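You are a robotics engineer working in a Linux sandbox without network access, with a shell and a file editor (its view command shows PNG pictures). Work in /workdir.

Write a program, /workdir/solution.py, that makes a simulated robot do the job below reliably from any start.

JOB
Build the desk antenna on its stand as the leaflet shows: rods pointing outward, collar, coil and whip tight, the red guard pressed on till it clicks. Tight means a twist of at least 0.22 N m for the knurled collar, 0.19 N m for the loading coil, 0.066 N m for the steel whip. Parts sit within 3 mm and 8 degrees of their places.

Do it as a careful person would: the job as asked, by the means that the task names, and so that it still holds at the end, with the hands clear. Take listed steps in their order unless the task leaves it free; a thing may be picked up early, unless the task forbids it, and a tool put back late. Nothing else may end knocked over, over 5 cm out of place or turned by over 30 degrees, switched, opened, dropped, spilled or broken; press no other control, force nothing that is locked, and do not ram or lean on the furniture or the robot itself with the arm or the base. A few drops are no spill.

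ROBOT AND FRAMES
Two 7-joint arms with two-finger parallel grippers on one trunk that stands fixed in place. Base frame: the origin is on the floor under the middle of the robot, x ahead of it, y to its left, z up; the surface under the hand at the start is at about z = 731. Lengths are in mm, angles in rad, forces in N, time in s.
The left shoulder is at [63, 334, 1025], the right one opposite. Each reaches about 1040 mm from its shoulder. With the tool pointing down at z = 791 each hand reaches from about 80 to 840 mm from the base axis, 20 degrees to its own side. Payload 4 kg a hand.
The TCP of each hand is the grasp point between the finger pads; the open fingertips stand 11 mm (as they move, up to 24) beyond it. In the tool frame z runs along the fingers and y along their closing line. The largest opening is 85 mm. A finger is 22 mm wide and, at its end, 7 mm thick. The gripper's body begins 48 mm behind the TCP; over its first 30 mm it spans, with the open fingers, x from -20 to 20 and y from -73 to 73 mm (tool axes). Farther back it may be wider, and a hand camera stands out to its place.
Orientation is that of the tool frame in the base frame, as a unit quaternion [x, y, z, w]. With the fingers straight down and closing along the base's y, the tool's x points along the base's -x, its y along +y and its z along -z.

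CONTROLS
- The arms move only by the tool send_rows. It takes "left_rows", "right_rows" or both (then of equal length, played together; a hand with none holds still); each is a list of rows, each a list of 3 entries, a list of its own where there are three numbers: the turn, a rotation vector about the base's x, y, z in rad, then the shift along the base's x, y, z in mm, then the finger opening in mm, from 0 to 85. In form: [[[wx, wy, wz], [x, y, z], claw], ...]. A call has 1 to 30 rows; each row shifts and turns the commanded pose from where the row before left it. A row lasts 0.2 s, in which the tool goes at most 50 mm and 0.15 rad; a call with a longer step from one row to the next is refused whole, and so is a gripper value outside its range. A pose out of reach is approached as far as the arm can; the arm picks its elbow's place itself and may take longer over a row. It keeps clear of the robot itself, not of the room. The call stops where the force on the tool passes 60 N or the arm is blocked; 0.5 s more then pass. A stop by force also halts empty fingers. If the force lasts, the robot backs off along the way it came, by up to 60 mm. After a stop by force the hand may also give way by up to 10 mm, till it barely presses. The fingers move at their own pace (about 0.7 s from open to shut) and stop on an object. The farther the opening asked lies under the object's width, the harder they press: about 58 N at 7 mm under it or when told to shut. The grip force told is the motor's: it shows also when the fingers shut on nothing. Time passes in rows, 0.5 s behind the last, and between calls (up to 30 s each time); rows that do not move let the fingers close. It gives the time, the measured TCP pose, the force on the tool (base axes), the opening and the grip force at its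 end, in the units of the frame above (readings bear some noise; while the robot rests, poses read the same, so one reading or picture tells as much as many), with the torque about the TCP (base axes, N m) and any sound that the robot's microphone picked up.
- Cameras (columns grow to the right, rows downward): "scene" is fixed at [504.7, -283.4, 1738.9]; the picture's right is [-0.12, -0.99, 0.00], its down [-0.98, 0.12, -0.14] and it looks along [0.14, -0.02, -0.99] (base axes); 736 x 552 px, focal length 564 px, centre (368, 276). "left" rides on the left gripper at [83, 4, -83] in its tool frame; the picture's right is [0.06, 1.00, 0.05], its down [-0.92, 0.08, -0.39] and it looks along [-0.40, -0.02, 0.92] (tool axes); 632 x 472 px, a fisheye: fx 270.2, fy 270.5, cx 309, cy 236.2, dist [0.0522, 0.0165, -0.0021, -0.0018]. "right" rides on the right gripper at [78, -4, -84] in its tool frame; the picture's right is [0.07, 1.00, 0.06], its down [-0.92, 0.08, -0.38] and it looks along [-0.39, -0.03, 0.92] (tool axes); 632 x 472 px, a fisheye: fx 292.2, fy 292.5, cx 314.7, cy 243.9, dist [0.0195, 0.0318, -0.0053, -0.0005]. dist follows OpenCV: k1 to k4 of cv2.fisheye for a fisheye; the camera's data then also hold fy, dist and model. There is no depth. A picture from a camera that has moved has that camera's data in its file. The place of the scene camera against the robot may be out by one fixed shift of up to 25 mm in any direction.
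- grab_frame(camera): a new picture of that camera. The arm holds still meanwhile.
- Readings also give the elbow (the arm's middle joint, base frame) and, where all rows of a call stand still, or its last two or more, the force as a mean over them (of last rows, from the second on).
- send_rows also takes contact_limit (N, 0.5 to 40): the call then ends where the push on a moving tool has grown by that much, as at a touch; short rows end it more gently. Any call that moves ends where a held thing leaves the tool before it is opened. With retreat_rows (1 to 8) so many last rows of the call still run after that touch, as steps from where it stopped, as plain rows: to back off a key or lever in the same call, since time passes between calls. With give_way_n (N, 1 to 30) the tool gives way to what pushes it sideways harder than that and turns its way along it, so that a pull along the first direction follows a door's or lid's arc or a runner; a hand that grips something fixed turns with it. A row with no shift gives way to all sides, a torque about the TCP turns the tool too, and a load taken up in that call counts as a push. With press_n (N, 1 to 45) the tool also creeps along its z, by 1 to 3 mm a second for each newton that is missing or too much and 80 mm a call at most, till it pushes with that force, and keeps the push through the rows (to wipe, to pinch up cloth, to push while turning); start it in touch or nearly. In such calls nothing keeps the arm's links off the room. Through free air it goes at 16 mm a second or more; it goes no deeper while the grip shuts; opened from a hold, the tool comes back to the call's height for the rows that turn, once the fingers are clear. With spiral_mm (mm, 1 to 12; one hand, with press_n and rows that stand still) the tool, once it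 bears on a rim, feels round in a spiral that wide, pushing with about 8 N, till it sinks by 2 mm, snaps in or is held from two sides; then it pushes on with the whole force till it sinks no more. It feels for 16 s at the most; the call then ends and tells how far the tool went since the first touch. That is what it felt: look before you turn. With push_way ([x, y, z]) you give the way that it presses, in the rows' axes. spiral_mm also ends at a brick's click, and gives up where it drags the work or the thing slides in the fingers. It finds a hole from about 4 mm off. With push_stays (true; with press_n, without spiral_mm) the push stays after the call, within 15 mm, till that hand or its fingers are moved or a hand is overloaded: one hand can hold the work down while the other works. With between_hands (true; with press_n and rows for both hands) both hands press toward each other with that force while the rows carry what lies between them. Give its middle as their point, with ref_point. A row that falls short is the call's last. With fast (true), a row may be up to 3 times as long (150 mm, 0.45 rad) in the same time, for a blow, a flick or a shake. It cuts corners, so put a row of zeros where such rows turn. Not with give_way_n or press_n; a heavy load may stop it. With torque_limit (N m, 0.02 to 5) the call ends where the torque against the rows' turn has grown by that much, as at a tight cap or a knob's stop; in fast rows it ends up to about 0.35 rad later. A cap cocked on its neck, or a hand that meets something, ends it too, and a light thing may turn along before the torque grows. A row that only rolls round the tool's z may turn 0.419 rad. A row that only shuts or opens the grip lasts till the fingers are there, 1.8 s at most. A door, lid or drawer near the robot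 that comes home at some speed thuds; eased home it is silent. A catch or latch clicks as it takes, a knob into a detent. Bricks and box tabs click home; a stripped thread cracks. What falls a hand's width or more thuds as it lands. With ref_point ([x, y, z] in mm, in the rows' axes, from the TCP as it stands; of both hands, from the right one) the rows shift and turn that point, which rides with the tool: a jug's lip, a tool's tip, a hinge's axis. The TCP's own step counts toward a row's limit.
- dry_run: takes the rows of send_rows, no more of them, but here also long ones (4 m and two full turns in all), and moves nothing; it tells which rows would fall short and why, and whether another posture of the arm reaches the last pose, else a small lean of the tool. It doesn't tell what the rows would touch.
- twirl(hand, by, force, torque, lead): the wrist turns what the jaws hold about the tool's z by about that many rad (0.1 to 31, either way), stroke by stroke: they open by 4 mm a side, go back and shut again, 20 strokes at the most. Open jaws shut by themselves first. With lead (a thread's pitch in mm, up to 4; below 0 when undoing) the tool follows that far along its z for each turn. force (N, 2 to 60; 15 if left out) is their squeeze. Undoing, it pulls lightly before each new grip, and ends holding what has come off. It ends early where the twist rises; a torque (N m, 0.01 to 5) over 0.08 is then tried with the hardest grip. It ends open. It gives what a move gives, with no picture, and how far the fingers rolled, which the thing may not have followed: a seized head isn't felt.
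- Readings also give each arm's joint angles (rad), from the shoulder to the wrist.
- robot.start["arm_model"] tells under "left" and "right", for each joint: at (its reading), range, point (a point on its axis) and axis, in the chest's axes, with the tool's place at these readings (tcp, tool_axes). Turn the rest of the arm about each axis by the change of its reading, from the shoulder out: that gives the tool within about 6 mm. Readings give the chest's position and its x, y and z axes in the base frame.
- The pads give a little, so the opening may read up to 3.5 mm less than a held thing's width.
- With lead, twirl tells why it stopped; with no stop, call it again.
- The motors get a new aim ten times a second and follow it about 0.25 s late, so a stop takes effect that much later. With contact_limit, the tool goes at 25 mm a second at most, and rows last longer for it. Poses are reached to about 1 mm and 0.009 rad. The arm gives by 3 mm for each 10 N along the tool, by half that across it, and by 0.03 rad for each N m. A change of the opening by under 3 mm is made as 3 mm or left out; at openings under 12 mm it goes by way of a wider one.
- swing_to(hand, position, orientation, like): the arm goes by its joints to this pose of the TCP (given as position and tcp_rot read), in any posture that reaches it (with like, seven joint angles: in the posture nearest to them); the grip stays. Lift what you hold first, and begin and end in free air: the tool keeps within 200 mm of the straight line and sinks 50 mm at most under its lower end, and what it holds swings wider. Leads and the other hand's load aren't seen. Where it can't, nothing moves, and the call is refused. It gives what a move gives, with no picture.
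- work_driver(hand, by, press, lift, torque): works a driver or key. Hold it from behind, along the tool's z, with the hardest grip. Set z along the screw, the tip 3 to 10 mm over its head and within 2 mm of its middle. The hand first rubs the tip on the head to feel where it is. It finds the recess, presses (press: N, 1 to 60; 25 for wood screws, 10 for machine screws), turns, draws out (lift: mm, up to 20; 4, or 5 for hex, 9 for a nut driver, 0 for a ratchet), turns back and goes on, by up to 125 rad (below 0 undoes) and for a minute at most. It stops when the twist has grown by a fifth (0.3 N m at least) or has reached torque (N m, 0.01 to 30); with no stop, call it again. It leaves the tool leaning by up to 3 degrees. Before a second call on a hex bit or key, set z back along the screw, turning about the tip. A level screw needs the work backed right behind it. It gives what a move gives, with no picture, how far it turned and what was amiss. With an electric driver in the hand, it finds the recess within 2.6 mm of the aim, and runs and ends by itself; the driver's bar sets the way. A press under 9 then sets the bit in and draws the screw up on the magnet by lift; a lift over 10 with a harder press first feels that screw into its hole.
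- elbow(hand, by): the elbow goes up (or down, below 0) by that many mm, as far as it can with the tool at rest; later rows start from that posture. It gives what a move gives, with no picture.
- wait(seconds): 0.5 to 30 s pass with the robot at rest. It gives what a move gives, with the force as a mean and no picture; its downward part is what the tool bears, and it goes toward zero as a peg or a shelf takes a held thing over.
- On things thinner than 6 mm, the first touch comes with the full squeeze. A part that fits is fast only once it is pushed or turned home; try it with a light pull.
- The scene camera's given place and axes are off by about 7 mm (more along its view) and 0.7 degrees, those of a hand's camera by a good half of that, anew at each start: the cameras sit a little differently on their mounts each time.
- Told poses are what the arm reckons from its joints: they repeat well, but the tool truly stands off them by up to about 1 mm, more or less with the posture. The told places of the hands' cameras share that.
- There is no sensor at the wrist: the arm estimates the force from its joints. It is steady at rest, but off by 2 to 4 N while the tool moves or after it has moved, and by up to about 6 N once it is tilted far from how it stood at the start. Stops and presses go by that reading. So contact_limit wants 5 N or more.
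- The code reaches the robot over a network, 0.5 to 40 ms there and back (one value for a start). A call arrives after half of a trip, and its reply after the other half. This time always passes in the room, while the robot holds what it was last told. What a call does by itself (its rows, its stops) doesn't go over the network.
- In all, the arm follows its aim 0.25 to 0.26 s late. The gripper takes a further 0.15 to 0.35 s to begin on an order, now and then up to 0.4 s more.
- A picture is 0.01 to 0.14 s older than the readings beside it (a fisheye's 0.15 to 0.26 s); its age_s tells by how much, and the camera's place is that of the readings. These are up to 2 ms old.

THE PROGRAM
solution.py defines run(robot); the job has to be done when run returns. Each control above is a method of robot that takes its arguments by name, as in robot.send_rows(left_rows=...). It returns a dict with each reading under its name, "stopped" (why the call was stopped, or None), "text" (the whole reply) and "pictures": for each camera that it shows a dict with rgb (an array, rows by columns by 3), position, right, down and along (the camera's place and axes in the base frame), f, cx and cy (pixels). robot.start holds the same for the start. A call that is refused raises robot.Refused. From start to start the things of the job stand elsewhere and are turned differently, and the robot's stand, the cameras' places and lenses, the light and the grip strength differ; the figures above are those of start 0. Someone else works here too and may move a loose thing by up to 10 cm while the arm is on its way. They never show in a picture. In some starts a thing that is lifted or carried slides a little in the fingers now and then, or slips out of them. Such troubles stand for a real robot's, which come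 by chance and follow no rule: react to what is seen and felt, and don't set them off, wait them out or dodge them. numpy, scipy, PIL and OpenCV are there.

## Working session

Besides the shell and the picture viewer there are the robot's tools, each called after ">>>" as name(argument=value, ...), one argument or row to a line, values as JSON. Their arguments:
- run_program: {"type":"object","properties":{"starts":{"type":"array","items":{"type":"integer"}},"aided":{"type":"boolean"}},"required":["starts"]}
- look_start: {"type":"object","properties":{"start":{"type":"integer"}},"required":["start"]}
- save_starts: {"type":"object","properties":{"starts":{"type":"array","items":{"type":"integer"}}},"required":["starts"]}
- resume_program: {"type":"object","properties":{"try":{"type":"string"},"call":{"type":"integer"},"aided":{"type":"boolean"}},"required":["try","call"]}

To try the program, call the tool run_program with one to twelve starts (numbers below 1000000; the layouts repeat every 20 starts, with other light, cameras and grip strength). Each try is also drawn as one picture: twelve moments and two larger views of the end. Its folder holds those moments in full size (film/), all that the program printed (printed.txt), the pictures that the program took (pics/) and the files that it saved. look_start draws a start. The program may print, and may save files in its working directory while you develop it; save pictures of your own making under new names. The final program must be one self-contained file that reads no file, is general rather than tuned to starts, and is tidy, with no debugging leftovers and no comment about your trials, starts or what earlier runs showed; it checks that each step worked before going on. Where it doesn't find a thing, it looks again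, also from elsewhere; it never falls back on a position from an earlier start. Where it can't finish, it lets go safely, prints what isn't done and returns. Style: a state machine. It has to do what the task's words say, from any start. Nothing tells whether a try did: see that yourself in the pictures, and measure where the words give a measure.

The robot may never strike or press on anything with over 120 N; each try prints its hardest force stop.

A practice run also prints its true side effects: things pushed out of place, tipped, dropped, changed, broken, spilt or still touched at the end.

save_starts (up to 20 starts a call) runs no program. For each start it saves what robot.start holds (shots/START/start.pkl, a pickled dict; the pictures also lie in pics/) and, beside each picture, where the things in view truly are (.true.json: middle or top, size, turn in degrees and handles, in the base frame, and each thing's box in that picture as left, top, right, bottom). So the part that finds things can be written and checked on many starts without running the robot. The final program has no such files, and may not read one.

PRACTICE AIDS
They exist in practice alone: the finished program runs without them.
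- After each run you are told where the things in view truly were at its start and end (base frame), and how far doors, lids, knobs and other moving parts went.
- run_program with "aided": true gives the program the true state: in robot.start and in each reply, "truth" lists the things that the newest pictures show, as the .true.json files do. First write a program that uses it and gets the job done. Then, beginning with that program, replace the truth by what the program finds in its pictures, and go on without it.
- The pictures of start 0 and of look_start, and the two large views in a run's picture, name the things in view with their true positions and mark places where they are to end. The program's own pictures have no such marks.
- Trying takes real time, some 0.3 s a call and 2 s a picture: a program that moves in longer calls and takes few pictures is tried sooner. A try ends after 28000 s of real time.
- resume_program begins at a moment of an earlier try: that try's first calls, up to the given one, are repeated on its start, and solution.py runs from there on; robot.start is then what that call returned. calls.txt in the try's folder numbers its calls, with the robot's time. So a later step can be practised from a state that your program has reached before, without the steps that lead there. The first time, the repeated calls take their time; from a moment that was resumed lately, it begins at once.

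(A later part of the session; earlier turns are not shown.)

>>> run_program(
  starts=[103,107,115,118,119,120,122,124,125,126,128,131],
  aided=true,
)

```text
start 103: the program ran to its end; ended at 1600 s after 1059 calls; force stops 0; side effects: none; picture: runs/030_start103/film.png
truly, at the start (base frame, mm): antenna stand middle [658.0, -255.0, 820.0], turned -179.0 degrees; copper sleeve middle [690.0, -416.0, 768.0], turned -163.0 degrees; cross hub middle [446.0, -309.0, 752.0], turned 127.0 degrees; radial rod middle [510.0, -130.0, 756.0], turned -176.0 degrees; radial rod middle [747.0, -631.0, 756.0], turned 160.0 degrees; radial rod middle [591.0, -643.0, 756.0], turned -73.0 degrees; radial rod middle [799.0, -368.0, 756.0], turned 8.0 degrees; clamp disc middle [368.0, -67.0, 750.0], turned 147.0 degrees; insulator middle [737.0, 71.0, 752.0], turned 84.0 degrees; knurled collar middle [685.0, -2.0, 750.0], turned 169.0 degrees; loading coil middle [777.0, -152.0, 756.0], turned -171.0 degrees; steel whip middle [768.0, -568.0, 793.0], turned -152.0 degrees; tip guard middle [506.0, -244.0, 750.0], turned 168.0 degrees; training pack middle [556.0, 120.0, 786.0], turned -72.0 degrees; training pack middle [600.0, 134.0, 786.0], turned -72.0 degrees; training pack middle [643.0, 148.0, 786.0], turned -72.0 degrees
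truly, at the end (base frame, mm): antenna stand middle [656.0, -253.0, 820.0], turned -179.0 degrees; copper sleeve middle [657.0, -253.0, 789.0], turned -11.0 degrees; cross hub middle [657.0, -253.0, 824.0], turned 90.0 degrees; radial rod middle [593.0, -253.0, 832.0], turned 180.0 degrees; radial rod middle [657.0, -190.0, 832.0], turned 90.0 degrees; radial rod middle [656.0, -318.0, 832.0], turned -91.0 degrees; radial rod middle [721.0, -255.0, 832.0], turned -1.0 degrees; clamp disc middle [656.0, -254.0, 851.0], turned -24.0 degrees; insulator middle [657.0, -254.0, 880.0], turned -54.0 degrees; knurled collar middle [656.0, -253.0, 864.0], turned 23.0 degrees; loading coil middle [656.0, -253.0, 913.0], turned -83.0 degrees; steel whip middle [656.0, -253.0, 974.0], turned 108.0 degrees; tip guard middle [656.0, -253.0, 1017.0], turned -105.0 degrees; radial holder middle [595.0, -478.0, 752.0], turned 85.0 degrees; power supply middle [461.0, 247.0, 760.0], turned -89.0 degrees; circuit card middle [695.0, 431.0, 769.0], turned -78.0 degrees
The antenna is built.

start 107: the program ran to its end; ended at 1309 s after 872 calls; force stops 0; side effects: none; picture: runs/030_start107/film.png
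truly, at the start (base frame, mm): antenna stand middle [734.0, -236.0, 820.0], turned -104.0 degrees; copper sleeve middle [714.0, -86.0, 769.0], turned 165.0 degrees; cross hub middle [819.0, -83.0, 753.0], turned -13.0 degrees; radial rod middle [592.0, -143.0, 757.0], turned 6.0 degrees; radial rod middle [596.0, -232.0, 757.0], turned -147.0 degrees; radial rod middle [513.0, -545.0, 757.0], turned -176.0 degrees; radial rod middle [700.0, -512.0, 757.0], turned -70.0 degrees; clamp disc middle [566.0, -338.0, 751.0], turned 36.0 degrees; insulator middle [786.0, -340.0, 753.0], turned 133.0 degrees; knurled collar middle [555.0, -104.0, 751.0], turned -44.0 degrees; loading coil middle [490.0, -80.0, 757.0], turned -85.0 degrees; steel whip middle [790.0, -542.0, 794.0], turned 62.0 degrees; tip guard middle [388.0, -359.0, 751.0], turned 13.0 degrees; radial holder middle [635.0, -496.0, 754.0], turned -67.0 degrees; training pack middle [651.0, 56.0, 787.0], turned -42.0 degrees; training pack middle [681.0, 89.0, 787.0], turned -42.0 degrees
truly, at the end (base frame, mm): antenna stand middle [730.0, -233.0, 820.0], turned -107.0 degrees; copper sleeve middle [731.0, -233.0, 790.0], turned 133.0 degrees; cross hub middle [731.0, -233.0, 825.0], turned 162.0 degrees; radial rod middle [791.0, -253.0, 832.0], turned -18.0 degrees; radial rod middle [751.0, -174.0, 832.0], turned 72.0 degrees; radial rod middle [671.0, -213.0, 832.0], turned 162.0 degrees; radial rod middle [711.0, -293.0, 832.0], turned -108.0 degrees; clamp disc middle [730.0, -234.0, 851.0], turned -27.0 degrees; insulator middle [731.0, -234.0, 879.0], turned 112.0 degrees; knurled collar middle [730.0, -233.0, 864.0], turned 2.0 degrees; loading coil middle [730.0, -233.0, 911.0], turned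 115.0 degrees; steel whip middle [730.0, -233.0, 971.0], turned -125.0 degrees; tip guard middle [730.0, -233.0, 1013.0], turned -109.0 degrees; radial holder middle [635.0, -496.0, 754.0], turned -67.0 degrees; power supply middle [534.0, 299.0, 761.0], turned -51.0 degrees; whip holder middle [790.0, -542.0, 753.0], turned -58.0 degrees
The antenna is built.

start 115: the program ran to its end; ended at 1961 s after 1278 calls; force stops 0; side effects: ant tip was dropped, not set down; picture: runs/030_start115/film.png
truly, at the start (base frame, mm): antenna stand middle [675.0, -398.0, 823.0], turned -87.0 degrees; copper sleeve middle [695.0, -275.0, 767.0], turned 162.0 degrees; cross hub middle [606.0, -185.0, 749.0], turned 121.0 degrees; radial rod middle [372.0, -367.0, 754.0], turned 156.0 degrees; radial rod middle [570.0, -421.0, 754.0], turned -96.0 degrees; radial rod middle [765.0, -553.0, 754.0], turned 22.0 degrees; radial rod middle [575.0, -507.0, 754.0], turned -172.0 degrees; clamp disc middle [836.0, -408.0, 747.0], turned -91.0 degrees; insulator middle [707.0, -125.0, 749.0], turned 3.0 degrees; knurled collar middle [781.0, -337.0, 747.0], turned -2.0 degrees; loading coil middle [708.0, -222.0, 754.0], turned -143.0 degrees; steel whip middle [783.0, -723.0, 794.0], turned 99.0 degrees; tip guard middle [493.0, -533.0, 747.0], turned -53.0 degrees; radial holder middle [581.0, -652.0, 750.0], turned -67.0 degrees; power supply middle [533.0, 159.0, 757.0], turned -119.0 degrees; capacitor middle [637.0, 79.0, 757.0], turned -46.0 degrees
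truly, at the end (base frame, mm): antenna stand middle [668.0, -400.0, 823.0], turned -88.0 degrees; copper sleeve middle [668.0, -399.0, 790.0], turned -76.0 degrees; cross hub middle [668.0, -400.0, 828.0], turned -88.0 degrees; radial rod middle [666.0, -332.0, 836.0], turned 92.0 degrees; radial rod middle [737.0, -399.0, 836.0], turned 2.0 degrees; radial rod middle [669.0, -470.0, 836.0], turned -89.0 degrees; radial rod middle [598.0, -402.0, 836.0], turned -179.0 degrees; clamp disc middle [667.0, -400.0, 856.0], turned -150.0 degrees; insulator middle [668.0, -399.0, 887.0], turned -60.0 degrees; knurled collar middle [668.0, -400.0, 871.0], turned -83.0 degrees; loading coil middle [668.0, -400.0, 923.0], turned 44.0 degrees; steel whip middle [668.0, -399.0, 989.0], turned 7.0 degrees; tip guard middle [658.0, -420.0, 867.0], turned -110.0 degrees; radial holder middle [581.0, -652.0, 750.0], turned -67.0 degrees; power supply middle [533.0, 159.0, 757.0], turned -119.0 degrees; whip holder middle [783.0, -724.0, 749.0], turned -111.0 degrees
Stopped: no way to take hold of the guard. Not done: guard

start 118: the simulator could not run this start; take another

start 119: the program ran to its end; ended at 1821 s after 1202 calls; force stops 1, the hardest at 68 N; side effects: ant whip was turned back after it was tightened; picture: runs/030_start119/film.png
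truly, at the start (base frame, mm): antenna stand middle [701.0, -430.0, 819.0], turned -148.0 degrees; copper sleeve middle [445.0, -571.0, 765.0], turned 126.0 degrees; cross hub middle [473.0, -150.0, 747.0], turned 110.0 degrees; radial rod middle [392.0, -384.0, 751.0], turned -170.0 degrees; radial rod middle [704.0, -225.0, 751.0], turned 72.0 degrees; radial rod middle [587.0, -815.0, 751.0], turned -121.0 degrees; radial rod middle [535.0, -460.0, 751.0], turned 40.0 degrees; clamp disc middle [585.0, -197.0, 745.0], turned -162.0 degrees; insulator middle [600.0, -353.0, 747.0], turned 128.0 degrees; knurled collar middle [807.0, -208.0, 745.0], turned 84.0 degrees; loading coil middle [861.0, -167.0, 751.0], turned 52.0 degrees; steel whip middle [624.0, -585.0, 791.0], turned -87.0 degrees; tip guard middle [632.0, -717.0, 745.0], turned -66.0 degrees; radial holder middle [545.0, -641.0, 748.0], turned -86.0 degrees; training pack middle [615.0, -1.0, 780.0], turned -111.0 degrees; whip holder middle [624.0, -585.0, 747.0], turned -72.0 degrees
truly, at the end (base frame, mm): antenna stand middle [694.0, -425.0, 819.0], turned -153.0 degrees; copper sleeve middle [694.0, -426.0, 787.0], turned 176.0 degrees; cross hub middle [694.0, -425.0, 824.0], turned -64.0 degrees; radial rod middle [634.0, -454.0, 832.0], turned -154.0 degrees; radial rod middle [724.0, -485.0, 832.0], turned -64.0 degrees; radial rod middle [755.0, -395.0, 832.0], turned 27.0 degrees; radial rod middle [665.0, -365.0, 832.0], turned 117.0 degrees; clamp disc middle [695.0, -425.0, 852.0], turned 141.0 degrees; insulator middle [695.0, -425.0, 882.0], turned 138.0 degrees; knurled collar middle [694.0, -425.0, 866.0], turned 96.0 degrees; loading coil middle [694.0, -425.0, 916.0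], turned -66.0 degrees; steel whip middle [694.0, -426.0, 983.0], turned 151.0 degrees; tip guard middle [632.0, -717.0, 745.0], turned -66.0 degrees; radial holder middle [545.0, -641.0, 748.0], turned -86.0 degrees; whip holder middle [624.0, -585.0, 747.0], turned -72.0 degrees
Stopped: the fingers shut to 26 mm instead of 29. Not done: whip, guard

start 120: the program ran to its end; ended at 1537 s after 1054 calls; force stops 0; side effects: none; picture: runs/030_start120/film.png
truly, at the start (base frame, mm): antenna stand middle [607.0, -20.0, 817.0], turned 160.0 degrees; copper sleeve middle [654.0, -210.0, 759.0], turned 145.0 degrees; cross hub middle [564.0, -226.0, 741.0], turned -71.0 degrees; radial rod middle [721.0, -549.0, 746.0], turned 38.0 degrees; radial rod middle [801.0, -219.0, 745.0], turned 40.0 degrees; radial rod middle [568.0, -477.0, 745.0], turned -113.0 degrees; radial rod middle [840.0, -332.0, 745.0], turned -11.0 degrees; clamp disc middle [585.0, -338.0, 739.0], turned -58.0 degrees; insulator middle [680.0, -300.0, 741.0], turned -42.0 degrees; knurled collar middle [593.0, -138.0, 739.0], turned 111.0 degrees; loading coil middle [800.0, -422.0, 745.0], turned 120.0 degrees; steel whip middle [850.0, -550.0, 786.0], turned 113.0 degrees; tip guard middle [499.0, -486.0, 739.0], turned 145.0 degrees; radial holder middle [745.0, -501.0, 741.0], turned -75.0 degrees; training pack middle [647.0, 110.0, 773.0], turned -73.0 degrees; power supply middle [565.0, 244.0, 748.0], turned -55.0 degrees
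truly, at the end (base frame, mm): antenna stand middle [604.0, -19.0, 817.0], turned 159.0 degrees; copper sleeve middle [603.0, -19.0, 782.0], turned 171.0 degrees; cross hub middle [604.0, -19.0, 821.0], turned 66.0 degrees; radial rod middle [669.0, -48.0, 830.0], turned -24.0 degrees; radial rod middle [633.0, 45.0, 830.0], turned 66.0 degrees; radial rod middle [540.0, 10.0, 830.0], turned 156.0 degrees; radial rod middle [575.0, -84.0, 830.0], turned -114.0 degrees; clamp disc middle [604.0, -20.0, 851.0], turned -37.0 degrees; insulator middle [603.0, -19.0, 883.0], turned -24.0 degrees; knurled collar middle [604.0, -19.0, 866.0], turned -109.0 degrees; loading coil middle [604.0, -19.0, 919.0], turned 154.0 degrees; steel whip middle [604.0, -19.0, 987.0], turned 34.0 degrees; tip guard middle [604.0, -19.0, 1034.0], turned -66.0 degrees; radial holder middle [745.0, -501.0, 741.0], turned -75.0 degrees; power supply middle [565.0, 244.0, 748.0], turned -55.0 degrees; capacitor middle [676.0, 260.0, 750.0], turned -46.0 degrees
The antenna is built.

start 122: the program ran to its end; ended at 1348 s after 886 calls; force stops 0; side effects: none; picture: runs/030_start122/film.png
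truly, at the start (base frame, mm): antenna stand middle [497.0, -319.0, 806.0], turned 178.0 degrees; copper sleeve middle [466.0, -523.0, 755.0], turned 121.0 degrees; cross hub middle [782.0, -212.0, 739.0], turned -100.0 degrees; radial rod middle [603.0, -500.0, 742.0], turned -171.0 degrees; radial rod middle [743.0, -574.0, 742.0], turned -87.0 degrees; radial rod middle [650.0, -596.0, 742.0], turned 46.0 degrees; radial rod middle [744.0, -337.0, 742.0], turned -139.0 degrees; clamp disc middle [449.0, -93.0, 737.0], turned -161.0 degrees; insulator middle [777.0, -31.0, 739.0], turned -16.0 degrees; knurled collar middle [554.0, -122.0, 737.0], turned -38.0 degrees; loading coil middle [483.0, -189.0, 742.0], turned 50.0 degrees; steel whip middle [812.0, -543.0, 779.0], turned 62.0 degrees; tip guard middle [698.0, -533.0, 737.0], turned 86.0 degrees; radial holder middle [524.0, -556.0, 739.0], turned -93.0 degrees; training pack middle [597.0, 91.0, 773.0], turned -112.0 degrees; training pack middle [640.0, 74.0, 773.0], turned -112.0 degrees
truly, at the end (base frame, mm): antenna stand middle [496.0, -314.0, 806.0], turned 179.0 degrees; copper sleeve middle [496.0, -314.0, 775.0], turned 166.0 degrees; cross hub middle [496.0, -314.0, 810.0], turned -1.0 degrees; radial rod middle [499.0, -251.0, 818.0], turned 88.0 degrees; radial rod middle [560.0, -315.0, 818.0], turned -2.0 degrees; radial rod middle [495.0, -376.0, 818.0], turned -91.0 degrees; radial rod middle [434.0, -311.0, 818.0], turned 178.0 degrees; clamp disc middle [497.0, -314.0, 836.0], turned 29.0 degrees; insulator middle [496.0, -315.0, 865.0], turned -5.0 degrees; knurled collar middle [496.0, -314.0, 850.0], turned 163.0 degrees; loading coil middle [496.0, -314.0, 897.0], turned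 -146.0 degrees; steel whip middle [496.0, -314.0, 957.0], turned -13.0 degrees; tip guard middle [496.0, -314.0, 999.0], turned -105.0 degrees; radial holder middle [524.0, -556.0, 739.0], turned -93.0 degrees; cooling fan middle [602.0, 299.0, 750.0], turned -124.0 degrees; power supply middle [469.0, 228.0, 748.0], turned -85.0 degrees
The antenna is built.

start 124: the program ran to its end; ended at 1886 s after 1234 calls; force stops 0; side effects: none; picture: runs/030_start124/film.png
truly, at the start (base frame, mm): antenna stand middle [740.0, -297.0, 811.0], turned 104.0 degrees; copper sleeve middle [641.0, -141.0, 756.0], turned 176.0 degrees; cross hub middle [485.0, -155.0, 738.0], turned -79.0 degrees; radial rod middle [589.0, -301.0, 742.0], turned 107.0 degrees; radial rod middle [702.0, -219.0, 742.0], turned -168.0 degrees; radial rod middle [399.0, -432.0, 742.0], turned -154.0 degrees; radial rod middle [467.0, -331.0, 742.0], turned 106.0 degrees; clamp disc middle [759.0, -83.0, 736.0], turned -117.0 degrees; insulator middle [852.0, -408.0, 738.0], turned -72.0 degrees; knurled collar middle [550.0, -182.0, 736.0], turned -36.0 degrees; loading coil middle [645.0, 36.0, 742.0], turned 161.0 degrees; steel whip middle [707.0, -605.0, 782.0], turned -87.0 degrees; tip guard middle [762.0, -443.0, 736.0], turned 123.0 degrees; training pack middle [560.0, 118.0, 774.0], turned -73.0 degrees; training pack middle [607.0, 131.0, 774.0], turned -73.0 degrees; training pack middle [653.0, 145.0, 774.0], turned -73.0 degrees
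truly, at the end (base frame, mm): antenna stand middle [734.0, -294.0, 811.0], turned 103.0 degrees; copper sleeve middle [734.0, -293.0, 778.0], turned 176.0 degrees; cross hub middle [733.0, -294.0, 816.0], turned -79.0 degrees; radial rod middle [666.0, -306.0, 824.0], turned -169.0 degrees; radial rod middle [746.0, -361.0, 824.0], turned -79.0 degrees; radial rod middle [800.0, -280.0, 824.0], turned 11.0 degrees; radial rod middle [720.0, -226.0, 824.0], turned 101.0 degrees; clamp disc middle [734.0, -293.0, 844.0], turned 169.0 degrees; insulator middle [734.0, -294.0, 875.0], turned 113.0 degrees; knurled collar middle [734.0, -294.0, 858.0], turned 45.0 degrees; loading coil middle [734.0, -294.0, 910.0], turned -106.0 degrees; steel whip middle [734.0, -294.0, 975.0], turned 109.0 degrees; tip guard middle [734.0, -294.0, 1021.0], turned -165.0 degrees; radial holder middle [659.0, -491.0, 739.0], turned -123.0 degrees; whip holder middle [707.0, -605.0, 738.0], turned -86.0 degrees; power supply middle [522.0, 263.0, 746.0], turned -58.0 degrees
The antenna is built.

start 125: the program ran to its end; ended at 1318 s after 836 calls; force stops 0; side effects: ant tip on the floor; picture: runs/030_start125/film.png
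truly, at the start (base frame, mm): antenna stand middle [674.0, -459.0, 816.0], turned -34.0 degrees; copper sleeve middle [537.0, -391.0, 765.0], turned -16.0 degrees; cross hub middle [674.0, -252.0, 749.0], turned 88.0 degrees; radial rod middle [549.0, -237.0, 752.0], turned 7.0 degrees; radial rod middle [459.0, -458.0, 752.0], turned -131.0 degrees; radial rod middle [674.0, -713.0, 752.0], turned 175.0 degrees; radial rod middle [335.0, -704.0, 752.0], turned -134.0 degrees; clamp disc middle [417.0, -140.0, 747.0], turned 98.0 degrees; insulator middle [743.0, -157.0, 749.0], turned 169.0 degrees; knurled collar middle [536.0, -162.0, 747.0], turned 165.0 degrees; loading coil middle [738.0, -336.0, 752.0], turned -85.0 degrees; steel whip middle [741.0, -593.0, 789.0], turned -31.0 degrees; tip guard middle [528.0, -324.0, 747.0], turned 82.0 degrees; training pack middle [594.0, -39.0, 784.0], turned -75.0 degrees; radial holder middle [506.0, -628.0, 749.0], turned -83.0 degrees; training pack middle [640.0, -27.0, 784.0], turned -75.0 degrees
truly, at the end (base frame, mm): antenna stand middle [667.0, -448.0, 816.0], turned -44.0 degrees; copper sleeve middle [667.0, -448.0, 785.0], turned 121.0 degrees; cross hub middle [667.0, -449.0, 820.0], turned 45.0 degrees; radial rod middle [711.0, -404.0, 827.0], turned 45.0 degrees; radial rod middle [622.0, -404.0, 827.0], turned 135.0 degrees; radial rod middle [711.0, -493.0, 828.0], turned -45.0 degrees; radial rod middle [622.0, -493.0, 828.0], turned -136.0 degrees; clamp disc middle [666.0, -449.0, 846.0], turned -177.0 degrees; insulator middle [666.0, -448.0, 874.0], turned 170.0 degrees; knurled collar middle [667.0, -448.0, 859.0], turned -86.0 degrees; loading coil middle [667.0, -448.0, 907.0],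 turned 9.0 degrees; steel whip middle [667.0, -448.0, 967.0], turned -86.0 degrees; tip guard middle [20.0, -274.0, 12.0], turned 30.0 degrees; radial holder middle [506.0, -628.0, 749.0], turned -83.0 degrees; cooling fan middle [644.0, 207.0, 760.0], turned -121.0 degrees; whip holder middle [741.0, -593.0, 749.0], turned -68.0 degrees
Stopped: the guard was not found. Not done: guard

start 126: the program ran to its end; ended at 1463 s after 944 calls; force stops 0; side effects: none; picture: runs/030_start126/film.png
truly, at the start (base frame, mm): antenna stand middle [562.0, -307.0, 820.0], turned -26.0 degrees; copper sleeve middle [644.0, 29.0, 767.0], turned -30.0 degrees; cross hub middle [434.0, -276.0, 751.0], turned 89.0 degrees; radial rod middle [669.0, -410.0, 754.0], turned -86.0 degrees; radial rod middle [492.0, -412.0, 754.0], turned 180.0 degrees; radial rod middle [713.0, -405.0, 754.0], turned -77.0 degrees; radial rod middle [617.0, -568.0, 754.0], turned 129.0 degrees; clamp disc middle [665.0, -128.0, 749.0], turned -152.0 degrees; insulator middle [556.0, -160.0, 751.0], turned -165.0 degrees; knurled collar middle [375.0, -116.0, 749.0], turned -48.0 degrees; loading coil middle [701.0, -267.0, 754.0], turned -168.0 degrees; steel whip middle [744.0, -552.0, 792.0], turned -51.0 degrees; tip guard middle [438.0, -470.0, 749.0], turned -168.0 degrees; radial holder middle [540.0, -528.0, 751.0], turned -84.0 degrees; training pack middle [527.0, 18.0, 783.0], turned -44.0 degrees; training pack middle [558.0, 49.0, 783.0], turned -44.0 degrees
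truly, at the end (base frame, mm): antenna stand middle [560.0, -305.0, 820.0], turned -25.0 degrees; copper sleeve middle [560.0, -305.0, 788.0], turned -25.0 degrees; cross hub middle [560.0, -305.0, 824.0], turned 65.0 degrees; radial rod middle [532.0, -363.0, 832.0], turned -116.0 degrees; radial rod middle [587.0, -247.0, 832.0], turned 65.0 degrees; radial rod middle [618.0, -332.0, 832.0], turned -25.0 degrees; radial rod middle [501.0, -277.0, 832.0], turned 154.0 degrees; clamp disc middle [559.0, -305.0, 851.0], turned -147.0 degrees; insulator middle [559.0, -304.0, 880.0], turned -54.0 degrees; knurled collar middle [560.0, -305.0, 864.0], turned 44.0 degrees; loading coil middle [560.0, -305.0, 913.0], turned 124.0 degrees; steel whip middle [560.0, -304.0, 975.0], turned -54.0 degrees; tip guard middle [560.0, -304.0, 1018.0], turned 124.0 degrees; radial holder middle [540.0, -528.0, 751.0], turned -84.0 degrees; cooling fan middle [540.0, 298.0, 761.0], turned -87.0 degrees; power supply middle [440.0, 249.0, 760.0], turned -75.0 degrees
The antenna is built.

start 128: the program ran to its end; ended at 1575 s after 1072 calls; force stops 0; side effects: none; picture: runs/030_start128/film.png
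truly, at the start (base frame, mm): antenna stand middle [710.0, -550.0, 817.0], turned -93.0 degrees; copper sleeve middle [662.0, -346.0, 766.0], turned -50.0 degrees; cross hub middle [695.0, -183.0, 751.0], turned 132.0 degrees; radial rod middle [516.0, -692.0, 754.0], turned -110.0 degrees; radial rod middle [578.0, -453.0, 754.0], turned -90.0 degrees; radial rod middle [354.0, -603.0, 754.0], turned -137.0 degrees; radial rod middle [449.0, -383.0, 754.0], turned -119.0 degrees; clamp disc middle [495.0, -216.0, 749.0], turned -109.0 degrees; insulator middle [576.0, -363.0, 751.0], turned 5.0 degrees; knurled collar middle [530.0, -153.0, 749.0], turned -155.0 degrees; loading coil middle [511.0, -387.0, 754.0], turned 90.0 degrees; steel whip middle [689.0, -729.0, 791.0], turned -61.0 degrees; tip guard middle [685.0, -427.0, 749.0], turned -84.0 degrees; radial holder middle [468.0, -634.0, 751.0], turned -94.0 degrees; power supply middle [536.0, 155.0, 760.0], turned -91.0 degrees; training pack middle [642.0, -92.0, 785.0], turned -59.0 degrees
truly, at the end (base frame, mm): antenna stand middle [623.0, -429.0, 817.0], turned -95.0 degrees; copper sleeve middle [624.0, -429.0, 787.0], turned 98.0 degrees; cross hub middle [623.0, -429.0, 821.0], turned 85.0 degrees; radial rod middle [629.0, -368.0, 828.0], turned 85.0 degrees; radial rod middle [685.0, -435.0, 828.0], turned -5.0 degrees; radial rod middle [618.0, -492.0, 829.0], turned -94.0 degrees; radial rod middle [561.0, -424.0, 828.0], turned 175.0 degrees; clamp disc middle [623.0, -429.0, 847.0], turned -125.0 degrees; insulator middle [623.0, -430.0, 875.0], turned -119.0 degrees; knurled collar middle [623.0, -429.0, 860.0], turned 55.0 degrees; loading coil middle [623.0, -429.0, 907.0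], turned -90.0 degrees; steel whip middle [623.0, -429.0, 966.0], turned 85.0 degrees; tip guard middle [623.0, -428.0, 1008.0], turned -99.0 degrees; radial holder middle [468.0, -634.0, 751.0], turned -94.0 degrees; whip holder middle [689.0, -729.0, 751.0], turned -87.0 degrees; power supply middle [536.0, 155.0, 760.0], turned -91.0 degrees
The antenna is built.

start 131: the program ran to its end; ended at 1461 s after 952 calls; force stops 0; side effects: none; picture: runs/030_start131/film.png
truly, at the start (base frame, mm): antenna stand middle [679.0, -483.0, 827.0], turned 177.0 degrees; copper sleeve middle [494.0, -519.0, 769.0], turned -102.0 degrees; cross hub middle [624.0, -173.0, 751.0], turned -154.0 degrees; radial rod middle [498.0, -280.0, 755.0], turned 76.0 degrees; radial rod middle [343.0, -717.0, 755.0], turned -92.0 degrees; radial rod middle [299.0, -566.0, 755.0], turned 176.0 degrees; radial rod middle [651.0, -686.0, 755.0], turned -115.0 degrees; clamp disc middle [682.0, -307.0, 748.0], turned -73.0 degrees; insulator middle [573.0, -297.0, 751.0], turned 156.0 degrees; knurled collar middle [722.0, -379.0, 748.0], turned -34.0 degrees; loading coil middle [603.0, -384.0, 755.0], turned -2.0 degrees; steel whip middle [576.0, -754.0, 797.0], turned -151.0 degrees; tip guard middle [729.0, -655.0, 748.0], turned 2.0 degrees; training pack middle [628.0, -14.0, 782.0], turned -111.0 degrees; training pack middle [669.0, -29.0, 782.0], turned -111.0 degrees; training pack middle [710.0, -45.0, 782.0], turned -111.0 degrees
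truly, at the end (base frame, mm): antenna stand middle [625.0, -419.0, 827.0], turned 171.0 degrees; copper sleeve middle [626.0, -418.0, 792.0], turned -80.0 degrees; cross hub middle [625.0, -419.0, 832.0], turned -10.0 degrees; radial rod middle [613.0, -489.0, 840.0], turned -100.0 degrees; radial rod middle [636.0, -348.0, 840.0], turned 81.0 degrees; radial rod middle [554.0, -407.0, 841.0], turned 170.0 degrees; radial rod middle [695.0, -430.0, 840.0], turned -10.0 degrees; clamp disc middle [625.0, -418.0, 862.0], turned 139.0 degrees; insulator middle [625.0, -420.0, 894.0], turned 45.0 degrees; knurled collar middle [625.0, -419.0, 877.0], turned 21.0 degrees; loading coil middle [625.0, -419.0, 931.0], turned -127.0 degrees; steel whip middle [626.0, -419.0, 999.0], turned -23.0 degrees; tip guard middle [626.0, -419.0, 1047.0], turned 110.0 degrees; radial holder middle [515.0, -693.0, 751.0], turned -161.0 degrees; whip holder middle [576.0, -754.0, 751.0], turned -84.0 degrees
The antenna is built.
```

```bash
cd /workdir && grep -nE "^(>|!|=|[a-zS])" runs/030_start119/log.txt | grep -vE "update_hold|stroke|locate" | awk '/coil: in place/{f=1} f' | sed 's/ cpu.*//' | cut -c1-150 | head -64
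```

```text
1195:coil: in place
1196:> choose whip call 905
1197:= choose whip [ 624.2 -583.9  744.6] mount=True cost 8.0 lean 15>15 open+16
1198:> pick whip call 905
1213:> carry whip call 914
1216:! SLID whip call 916 [  -3.7   -3.2 -103.7] t0
1218:! INJECTED DROP whip call 917 height 51
1220:whip, carry: the part slipped out of the fingers
1221:> recover whip call 918
1224:> search whip call 920
1238:= settle_pose whip 0.41 [ 638.2 -548.7  738.6] [-0.  0. 10.]
1240:= examine True
1241:= search [ 638.2 -548.7  738.6] up [-0.  0. 10.] whip[-0.8 -0.7 -0.5] y-108 t0
1242:> choose whip call 937
1243:= choose whip [ 638.2 -548.7  738.6] mount=True cost 0.4 lean 15>15 open+16
1244:> pick whip call 937
1259:> carry whip call 946
1272:> insert whip call 956
1274:= lower above 2.6 [ 698.2 -428.1  936.6]
1275:> steady whip call 957
1283:= steady 37 [651.5 390.7 780.4] z[ 7.6  4.5 -4.7] x[ 6.4 -6.4  4.3] F[ 7.6  1.5 17. ] q[1.201, 1.45, 0.609, 0.73, 0.744, 0.202, -2.599]
1284:> screw whip call 964
1288:= screw 0.03 turns 0.45 above 2.2 whip[ 0.1 -1.1 -0.6] y88 t0 stan[ 1.4 -0.3  0.1] y-148 t0
1289:> screw whip call 967
1303:= screw 0.13 turns 0.98 above 1.8 whip[-1.2 -4.1  1.5] y102 t0 stan[ 0.7 -0.2  0.1] y-148 t0
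1304:> screw whip call 979
1318:= screw 0.15 turns 1.50 above 1.4 whip[ -1.7  -2.3 -17.9] y96 t0 stan[0.5 0.3 0.1] y-148 t0
1319:> screw whip call 991
1325:whip, screw: the arm was stopped: stopped in row 2 (right hand): the arm was blocked; the commanded pose is now the measured one
1326:> recover whip call 995
1335:> search whip call 1004
1347:= settle_pose whip 0.19 [ 695.9 -429.5  855.7] [10. -0.  0.]
1348:= examine False
1355:= settle_pose whip 0.17 [ 711.3 -494.5  766.8] [ 9.6 -0.  -2.8]
1356:= examine False
1365:= settle_pose whip 0.2 [ 706.  -418.4  848.6] [10.  0. -0.]
1366:= examine False
1376:= settle_pose whip 0.21 [ 839.7 -333.7  752.1] [ 9.8 -0.   1.8]
1377:= examine False
1402:= settle_pose whip 0.0 [ 697.5 -425.5  839.5] [10.   0.  -0.5]
1403:= examine False
1420:= settle_pose whip 0.14 [ 232.9 -520.9  750.2] [10. -0.  0.]
1421:= examine False
1441:= settle_pose whip 0.19 [ 795.6 -734.2  738.6] [-0.  0. 10.]
1442:= examine False
1450:whip, search: the arm was stopped: stopped in row 20 (right hand): the arm was blocked (hand on something outside); the commanded pose is now the
1451:> recover whip call 1125
1452:> search whip call 1125
1464:= settle_pose whip 0.22 [ 850.3 -334.4  746.6] [10.  0.  0.]
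1465:= examine False
1473:= settle_pose whip 0.0 [ 716.5 -426.1  745.2] [ 9.7 -0.   2.3]
1474:= examine False
1481:= settle_pose whip 0.12 [ 726.7 -471.8  761. ] [ 9.8 -0.   2. ]
1482:= examine False
1491:= settle_pose whip 0.34 [ 691.2 -424.3  838. ] [10.  0.  0.]
1492:= examine True
1493:= search [ 691.2 -424.3  838. ] up [10.  0.  0.] whip[  19.5  -39.4 -145. ] y150 t0
1494:> choose whip call 1170
1495:whip, choose: no way to take hold of the whip
1496:> choose whip call 1170
1497:= choose None
1498:> shift_stand whip call 1170
1507:whip, shift_stand: the fingers shut to 26 mm instead of 29
1508:> shift_stand whip call 1178
```

```bash
cd /workdir && sed -n 1244,1346p runs/030_start119/log.txt | tr -s ' ' | cut -c1-175 | awk 'NR>14'
```

```text
 match <genexpr> whip holder 0.0
> carry whip call 946 cpu 132 wall 2091
= stroke [100. -30.]
 # 948 1452.6 17 [ 698.2 -429.1 992.1] F [-1.8 1.7 -1.6] T -0.19 w 15.7 35 q [-0.1 -0.2 1.4 1.2] | z951 y-112 t0
 # 949 pic
= update_hold [-0.2 -0.4 -0.4] whip[-0.3 -0.9 0.3] y-112 t0
= locate_stand True [ 699.3 -427.4 738.6] stan[1.3 0.6 0.1] y-148 t0 
 # 950 1453.8 1 [ 698.2 -429.1 991.7] F [-1.4 1.8 0.2] T -0.16 w 15.7 34 q [-0.1 -0.2 1.4 1.2] | z951 y-112 t0
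 # 951 1454.5 1 [ 697. -430.1 992. ] F [-0.8 1.8 -0.3] T -0.14 w 15.7 35 q [-0.1 -0.2 1.4 1.2] | z951 y-112 t0
 # 952 1455.2 1 [ 697.4 -429.1 991.9] F [-1.7 0.1 -0.7] T -0.12 w 15.7 34 q [-0.1 -0.2 1.4 1.2] | z951 y-111 t0
 # 953 1456.0 1 [ 698.1 -430.6 991.9] F [-1.2 1. -1.7] T -0.07 w 15.7 34 q [-0.1 -0.2 1.4 1.2] | z951 y-112 t0
 # 954 1456.7 1 [ 697.5 -428.8 991.4] F [-1.3 0.5 -0.1] T -0.14 w 15.7 34 q [-0.1 -0.2 1.4 1.2] | z951 y-112 t0
 # 955 1457.5 1 [ 698.1 -430.6 992. ] F [-3.3 0.6 1. ] T -0.27 w 15.7 35 q [-0.1 -0.2 1.4 1.2] | z951 y-112 t0
 # 956 1458.2 1 [ 697.5 -428.9 992.3] F [-0.9 0.9 1.3] T -0.14 w 15.7 34 q [-0.1 -0.2 1.4 1.2] | z951 y-111 t0
> insert whip call 956 cpu 133 wall 2100
 # 957 1461.0 14 contact=7 [ 696.6 -430.2 977.3] F [-1.1 -0.2 2.4] T 0.0 w 15.7 34 q [-0.1 -0.2 1.4 1.3] stopped in row 11 : the force on the tool changed by as much as was as
= lower above 2.6 [ 698.2 -428.1 936.6]
> steady whip call 957 cpu 133 wall 2105
 # 960 LEFT 30 {} [563.9, -342.1, 847.4] [0.4, 1.1, -0.7] [1.477, 1.22, 0.817, 1.251, 0.757, 0.023, -2.731] RF [-3.9, -0.7, 2.4] None {}
 # 961 LEFT 6 {} [639.9, -386.1, 797.4] [3.0, 0.7, -0.2] [1.196, 1.377, 0.517, 0.785, 0.761, 0.237, -2.519] RF [-3.8, -0.9, 2.2] None {}
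 # 962 LEFT 1 {} [653.5, -395.0, 789.7] [2.5, 0.6, -1.9] [1.141, 1.422, 0.443, 0.663, 0.75, 0.293, -2.438] RF [-3.6, -0.8, 2.2] None {}
 # 963 LEFT 6 {'press_n': 30, 'push_stays': True} [651.5, -390.7, 780.4] [7.6, -1.5, 17.0] [1.201, 1.45, 0.609, 0.73, 0.744, 0.202, -2.599] RF [-3.4, -0.8, 2.0] None {}
 # 964 pic
= locate_stand True [ 699.4 -427.3 738.6] stan[ 1.4 -0.3 0.1] y-148 t0 
= stroke [130. -60.]
= steady 37 [651.5 390.7 780.4] z[ 7.6 4.5 -4.7] x[ 6.4 -6.4 4.3] F[ 7.6 1.5 17. ] q[1.201, 1.45, 0.609, 0.73, 0.744, 0.202, -2.599]
> screw whip call 964 cpu 134 wall 2140
 # 965 1474.5 1 [ 696.8 -430.1 977.3] F [-3.2 -0.8 1.8] T -0.01 w 15.7 21 q [-0.1 -0.2 1.4 1.3] | z937 y-111 t0
 # 966 1479.0 20 torque_=0.65 [ 699. -425.4 976.3] F [-8.7 -4.2 0.4] T 0.18 w 15.7 21 q [ 0.7 -0.3 1.7 -1.6] | z936 y88 t0
 # 967 1481.0 1 [ 698.7 -425.5 976.2] F [-3.2 -0.6 1.2] T 0.16 w 23.9 0 q [ 0.7 -0.3 1.7 -1.6] | z936 y88 t0
= screw 0.03 turns 0.45 above 2.2 whip[ 0.1 -1.1 -0.6] y88 t0 stan[ 1.4 -0.3 0.1] y-148 t0
> screw whip call 967 cpu 134 wall 2167
 # 968 1486.7 26 [ 702.9 -426.8 980. ] F [-2.8 1.2 3.2] T -0.18 w 23.9 0 q [-0.3 -0.1 1.7 1.7] | z936 y-67 t2
 # 969 pic
= locate_stand True [ 698.7 -427.2 738.6] stan[ 0.7 -0.2 0.1] y-148 t0 
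 # 970 1487.9 1 [ 699.8 -429.7 980.1] F [-1.5 2.2 7.2] T -0.04 w 23.9 0 q [-0.3 -0. 1.6 1.7] | z936 y-68 t2
 # 971 1488.6 1 [ 698.3 -430. 979.9] F [-1.8 4.5 10.8] T -0.07 w 23.9 0 q [-0.3 -0.1 1.7 1.7] | z936 y-68 t3
 # 972 1489.4 1 [ 699.1 -429.7 979.7] F [-0.5 2. 15.7] T 0.02 w 23.9 0 q [-0.3 -0.1 1.7 1.7] | z936 y-68 t3
 # 973 1490.1 1 [ 699.1 -430.2 979.7] F [-2.3 0.8 17.4] T 0.01 w 23.9 0 q [-0.3 -0. 1.7 1.7] | z936 y-68 t3
 # 974 1490.8 1 [ 698.8 -430. 979.6] F [-1.3 0.5 20.8] T 0.04 w 23.9 0 q [-0.3 -0. 1.6 1.7] | z936 y-68 t3
 # 975 1491.6 1 [ 698.4 -430.1 979.4] F [-1.2 0.6 24.1] T 0.0 w 23.9 0 q [-0.3 -0. 1.6 1.7] | z936 y-68 t3
 # 976 1492.3 1 [ 698.8 -429. 979.3] F [-1.9 1.1 24.2] T -0.02 w 23.9 0 q [-0.3 -0. 1.7 1.7] | z936 y-68 t2
 # 977 1494.0 1 [ 698.1 -429.4 979.5] F [-5.8 0.8 25.7] T -0.13 w 16.0 20 q [-0.3 -0. 1.7 1.7] | z936 y-68 t2
 # 978 1499.4 24 torque_=0.65 [ 697.1 -428.5 977.9] F [-3.2 -1.4 27. ] T 0.16 w 16.0 20 q [ 0.7 -0.3 1.6 -1.6] | z936 y101 t0
 # 979 1502.1 1 [ 697.5 -428.5 978.3] F [-1.4 1.3 1.2] T 0.1 w 23.9 0 q [ 0.7 -0.3 1.6 -1.6] | z936 y102 t0
= screw 0.13 turns 0.98 above 1.8 whip[-1.2 -4.1 1.5] y102 t0 stan[ 0.7 -0.2 0.1] y-148 t0
> screw whip call 979 cpu 134 wall 2226
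 # 980 1507.8 26 [ 701.6 -422. 979.1] F [-0.6 1.2 24. ] T 0.04 w 23.9 0 q [-0.2 -0.1 1.7 1.7] | z936 y-68 t4
 # 981 pic
= locate_stand True [ 698.5 -426.7 738.6] stan[0.5 0.3 0.1] y-148 t0 
 # 982 1509.0 1 [ 698.8 -428.3 978.7] F [-3.9 1.5 28.4] T -0.19 w 23.9 0 q [-0.2 -0.1 1.6 1.7] | z937 y-69 t0
 # 983 1509.7 1 [ 698.9 -428.8 978.6] F [-3.7 0.2 30. ] T -0.19 w 23.9 0 q [-0.2 -0.1 1.6 1.7] | z936 y-68 t1
 # 984 1510.4 1 [ 698.3 -429.3 978.8] F [-2.2 0.9 31.2] T -0.13 w 23.9 0 q [-0.2 -0.1 1.6 1.7] | z936 y-69 t1
 # 985 1511.4 1 [ 698.8 -428.5 978.9] F [-3.1 0.5 32.5] T -0.15 w 23.9 0 q [-0.2 -0.1 1.6 1.7] | z936 y-69 t1
 # 986 1512.1 1 [ 698.7 -430. 978.7] F [-2.1 2.6 35.8] T -0.11 w 23.9 0 q [-0.2 -0.1 1.6 1.7] | z936 y-69 t2
 # 987 1512.8 1 [ 698.3 -429.9 978.7] F [-1.6 2.6 37.2] T -0.1 w 23.9 0 q [-0.2 -0.1 1.6 1.7] | z936 y-69 t2
 # 988 1513.6 1 [ 698.4 -428.8 978.7] F [-1.2 0.9 39.3] T -0.06 w 23.9 0 q [-0.2 -0.1 1.6 1.7] | z936 y-69 t1
 # 989 1515.6 1 [ 697.6 -428.9 978.5] F [-2.5 2.1 39.9] T -0.02 w 16.0 20 q [-0.2 -0.1 1.7 1.7] | z936 y-68 t1
 # 990 1521.7 24 torque_=0.65 [ 696.9 -427. 958.9] F [-1.5 0.3 17.6] T 0.22 w 16.4 19 q [ 0.7 -0.3 1.5 -1.6] | z936 y95 t0
 # 991 1524.1 1 [ 697. -426.7 958.9] F [-2.6 -0.3 -1. ] T 0.19 w 23.9 0 q [ 0.7 -0.3 1.6 -1.6] | z936 y96 t0
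= screw 0.15 turns 1.50 above 1.4 whip[ -1.7 -2.3 -17.9] y96 t0 stan[0.5 0.3 0.1] y-148 t0
> screw whip call 991 cpu 135 wall 2284
 # 992 1530.3 26 [ 698.1 -428.1 947.9] F [-6.1 -1.5 4.4] T -0.16 w 25.9 19 q [-0.2 -0.1 1.6 1.7] | z936 y117 t0
 # 993 pic
= locate_stand True [ 697.9 -426.8 738.6] stan[-0.1 0.2 0.1] y-148 t0 
 # 994 1531.7 2 [ 697.8 -427.8 948. ] F [ -0.8 -2.3 -16.2] T -0.12 w 25.9 19 q [-0.2 -0.1 1.6 1.7] | z936 y117 t0
 # 995 1533.2 2 [ 698.1 -428.1 948.2] F [-0.1 -1.3 -4.8] T -0.13 w 25.9 19 q [-0.2 -0.1 1.6 1.7] stopped in row 2 : the arm was blocked | z936 y117 t0
whip, screw: the arm was stopped: stopped in row 2 (right hand): the arm was blocked; the commanded pose is now the measured one
> recover whip call 995 cpu 135 wall 2311
 # 996 LEFT 1 {'contact_limit': 40} [649.6, -390.0, 780.0] [2.0, 0.7, -1.2] [1.229, 1.461, 0.682, 0.757, 0.71, 0.168, -2.641] RF [-2.1, -0.5, -2.1] stopped in row 1 (left hand
 # 997 LEFT 1 {'contact_limit': 40} [649.6, -389.5, 785.0] [0.5, 0.7, -0.5] [1.225, 1.447, 0.663, 0.763, 0.712, 0.173, -2.621] RF [-2.3, -0.1, -1.0] None {}
 # 998 LEFT 1 {'contact_limit': 40} [649.6, -389.7, 791.8] [2.0, 0.6, -0.5] [1.222, 1.433, 0.653, 0.768, 0.712, 0.176, -2.606] RF [-2.3, 0.4, -0.5] None {}
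 # 999 LEFT 30 {} [513.6, 71.4, 1081.3] [-0.2, 1.1, -1.1] [0.517, 0.117, -0.052, 1.812, 0.159, 0.602, -1.004] RF [-1.7, 0.4, -0.4] None {}
 # 1000 LEFT 7 {} [474.6, 394.0, 1081.1] [-1.6, 0.7, -1.0] [0.009, 0.052, 0.264, 1.742, -0.148, 1.068, 0.119] RF [-1.7, 0.4, -0.5] None {}
 # 1002 LEFT 4 {} [470.7, 439.8, 1080.1] [-0.7, 0.6, 0.8] [-0.047, 0.094, 0.305, 1.686, -0.124, 1.126, 0.216] RF [-1.6, 0.5, -0.3] None {}
 # 1003 1547.2 1 [ 698.2 -428.1 948.3] F [-1.3 0.6 0. ] T -0.11 w 31.7 0 q [-0.2 -0.1 1.6 1.7] 
 # 1004 1549.3 8 [ 689.4 -426.2 1044.2] F [-0.2 1.3 -0.1] T -0.2 w 31.7 0 q [-0.2 -0.1 2. 1.6] 
> search whip call 1004 cpu 135 wall 2353
 # 1005 1551.0 1 [ 689.4 -426.2 1044.1] F [-0.1 1.1 -0.5] T -0.19 w 85.1 0 q [-0.2 -0.1 2. 1.6] 
 # 1007 1553.4 9 [ 650.3 -374. 1059. ] F [-0.6 1.9 1.1] T -0.05 w 85.1 0 q [-0. 0.2 1.4 1. ] 
 # 1008 pic
 # 1010 1555.5 6 [ 560.2 -423.3 1036.5] F [-2.5 0. 1.4] T -0.07 w 85.1 0 q [-0.1 -0.1 0.8 1.4] 
 # 1011 pic
 # 1013 1559.1 11 [ 622.5 -412.4 934.4] F [-1.6 0.1 -0.2] T 0.05 w 85.1 0 q [0.2 0.4 0.7 0.3] 
 # 1014 pic
 # 1016 1563.8 19 [ 638.8 -389.9 945.5] F [0. 0.8 0.1] T -0.12 w 85.1 0 q [ 0.1 -0.6 0.9 -0.4] 
 # 1017 pic
 # 1019 1566.2 8 [ 651.3 -356.9 935.6] F [-2.3 -1.1 0.1] T 0.2 w 85.1 0 q [ 0.4 -0.1 1. -1. ] 
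 # 1020 pic
```

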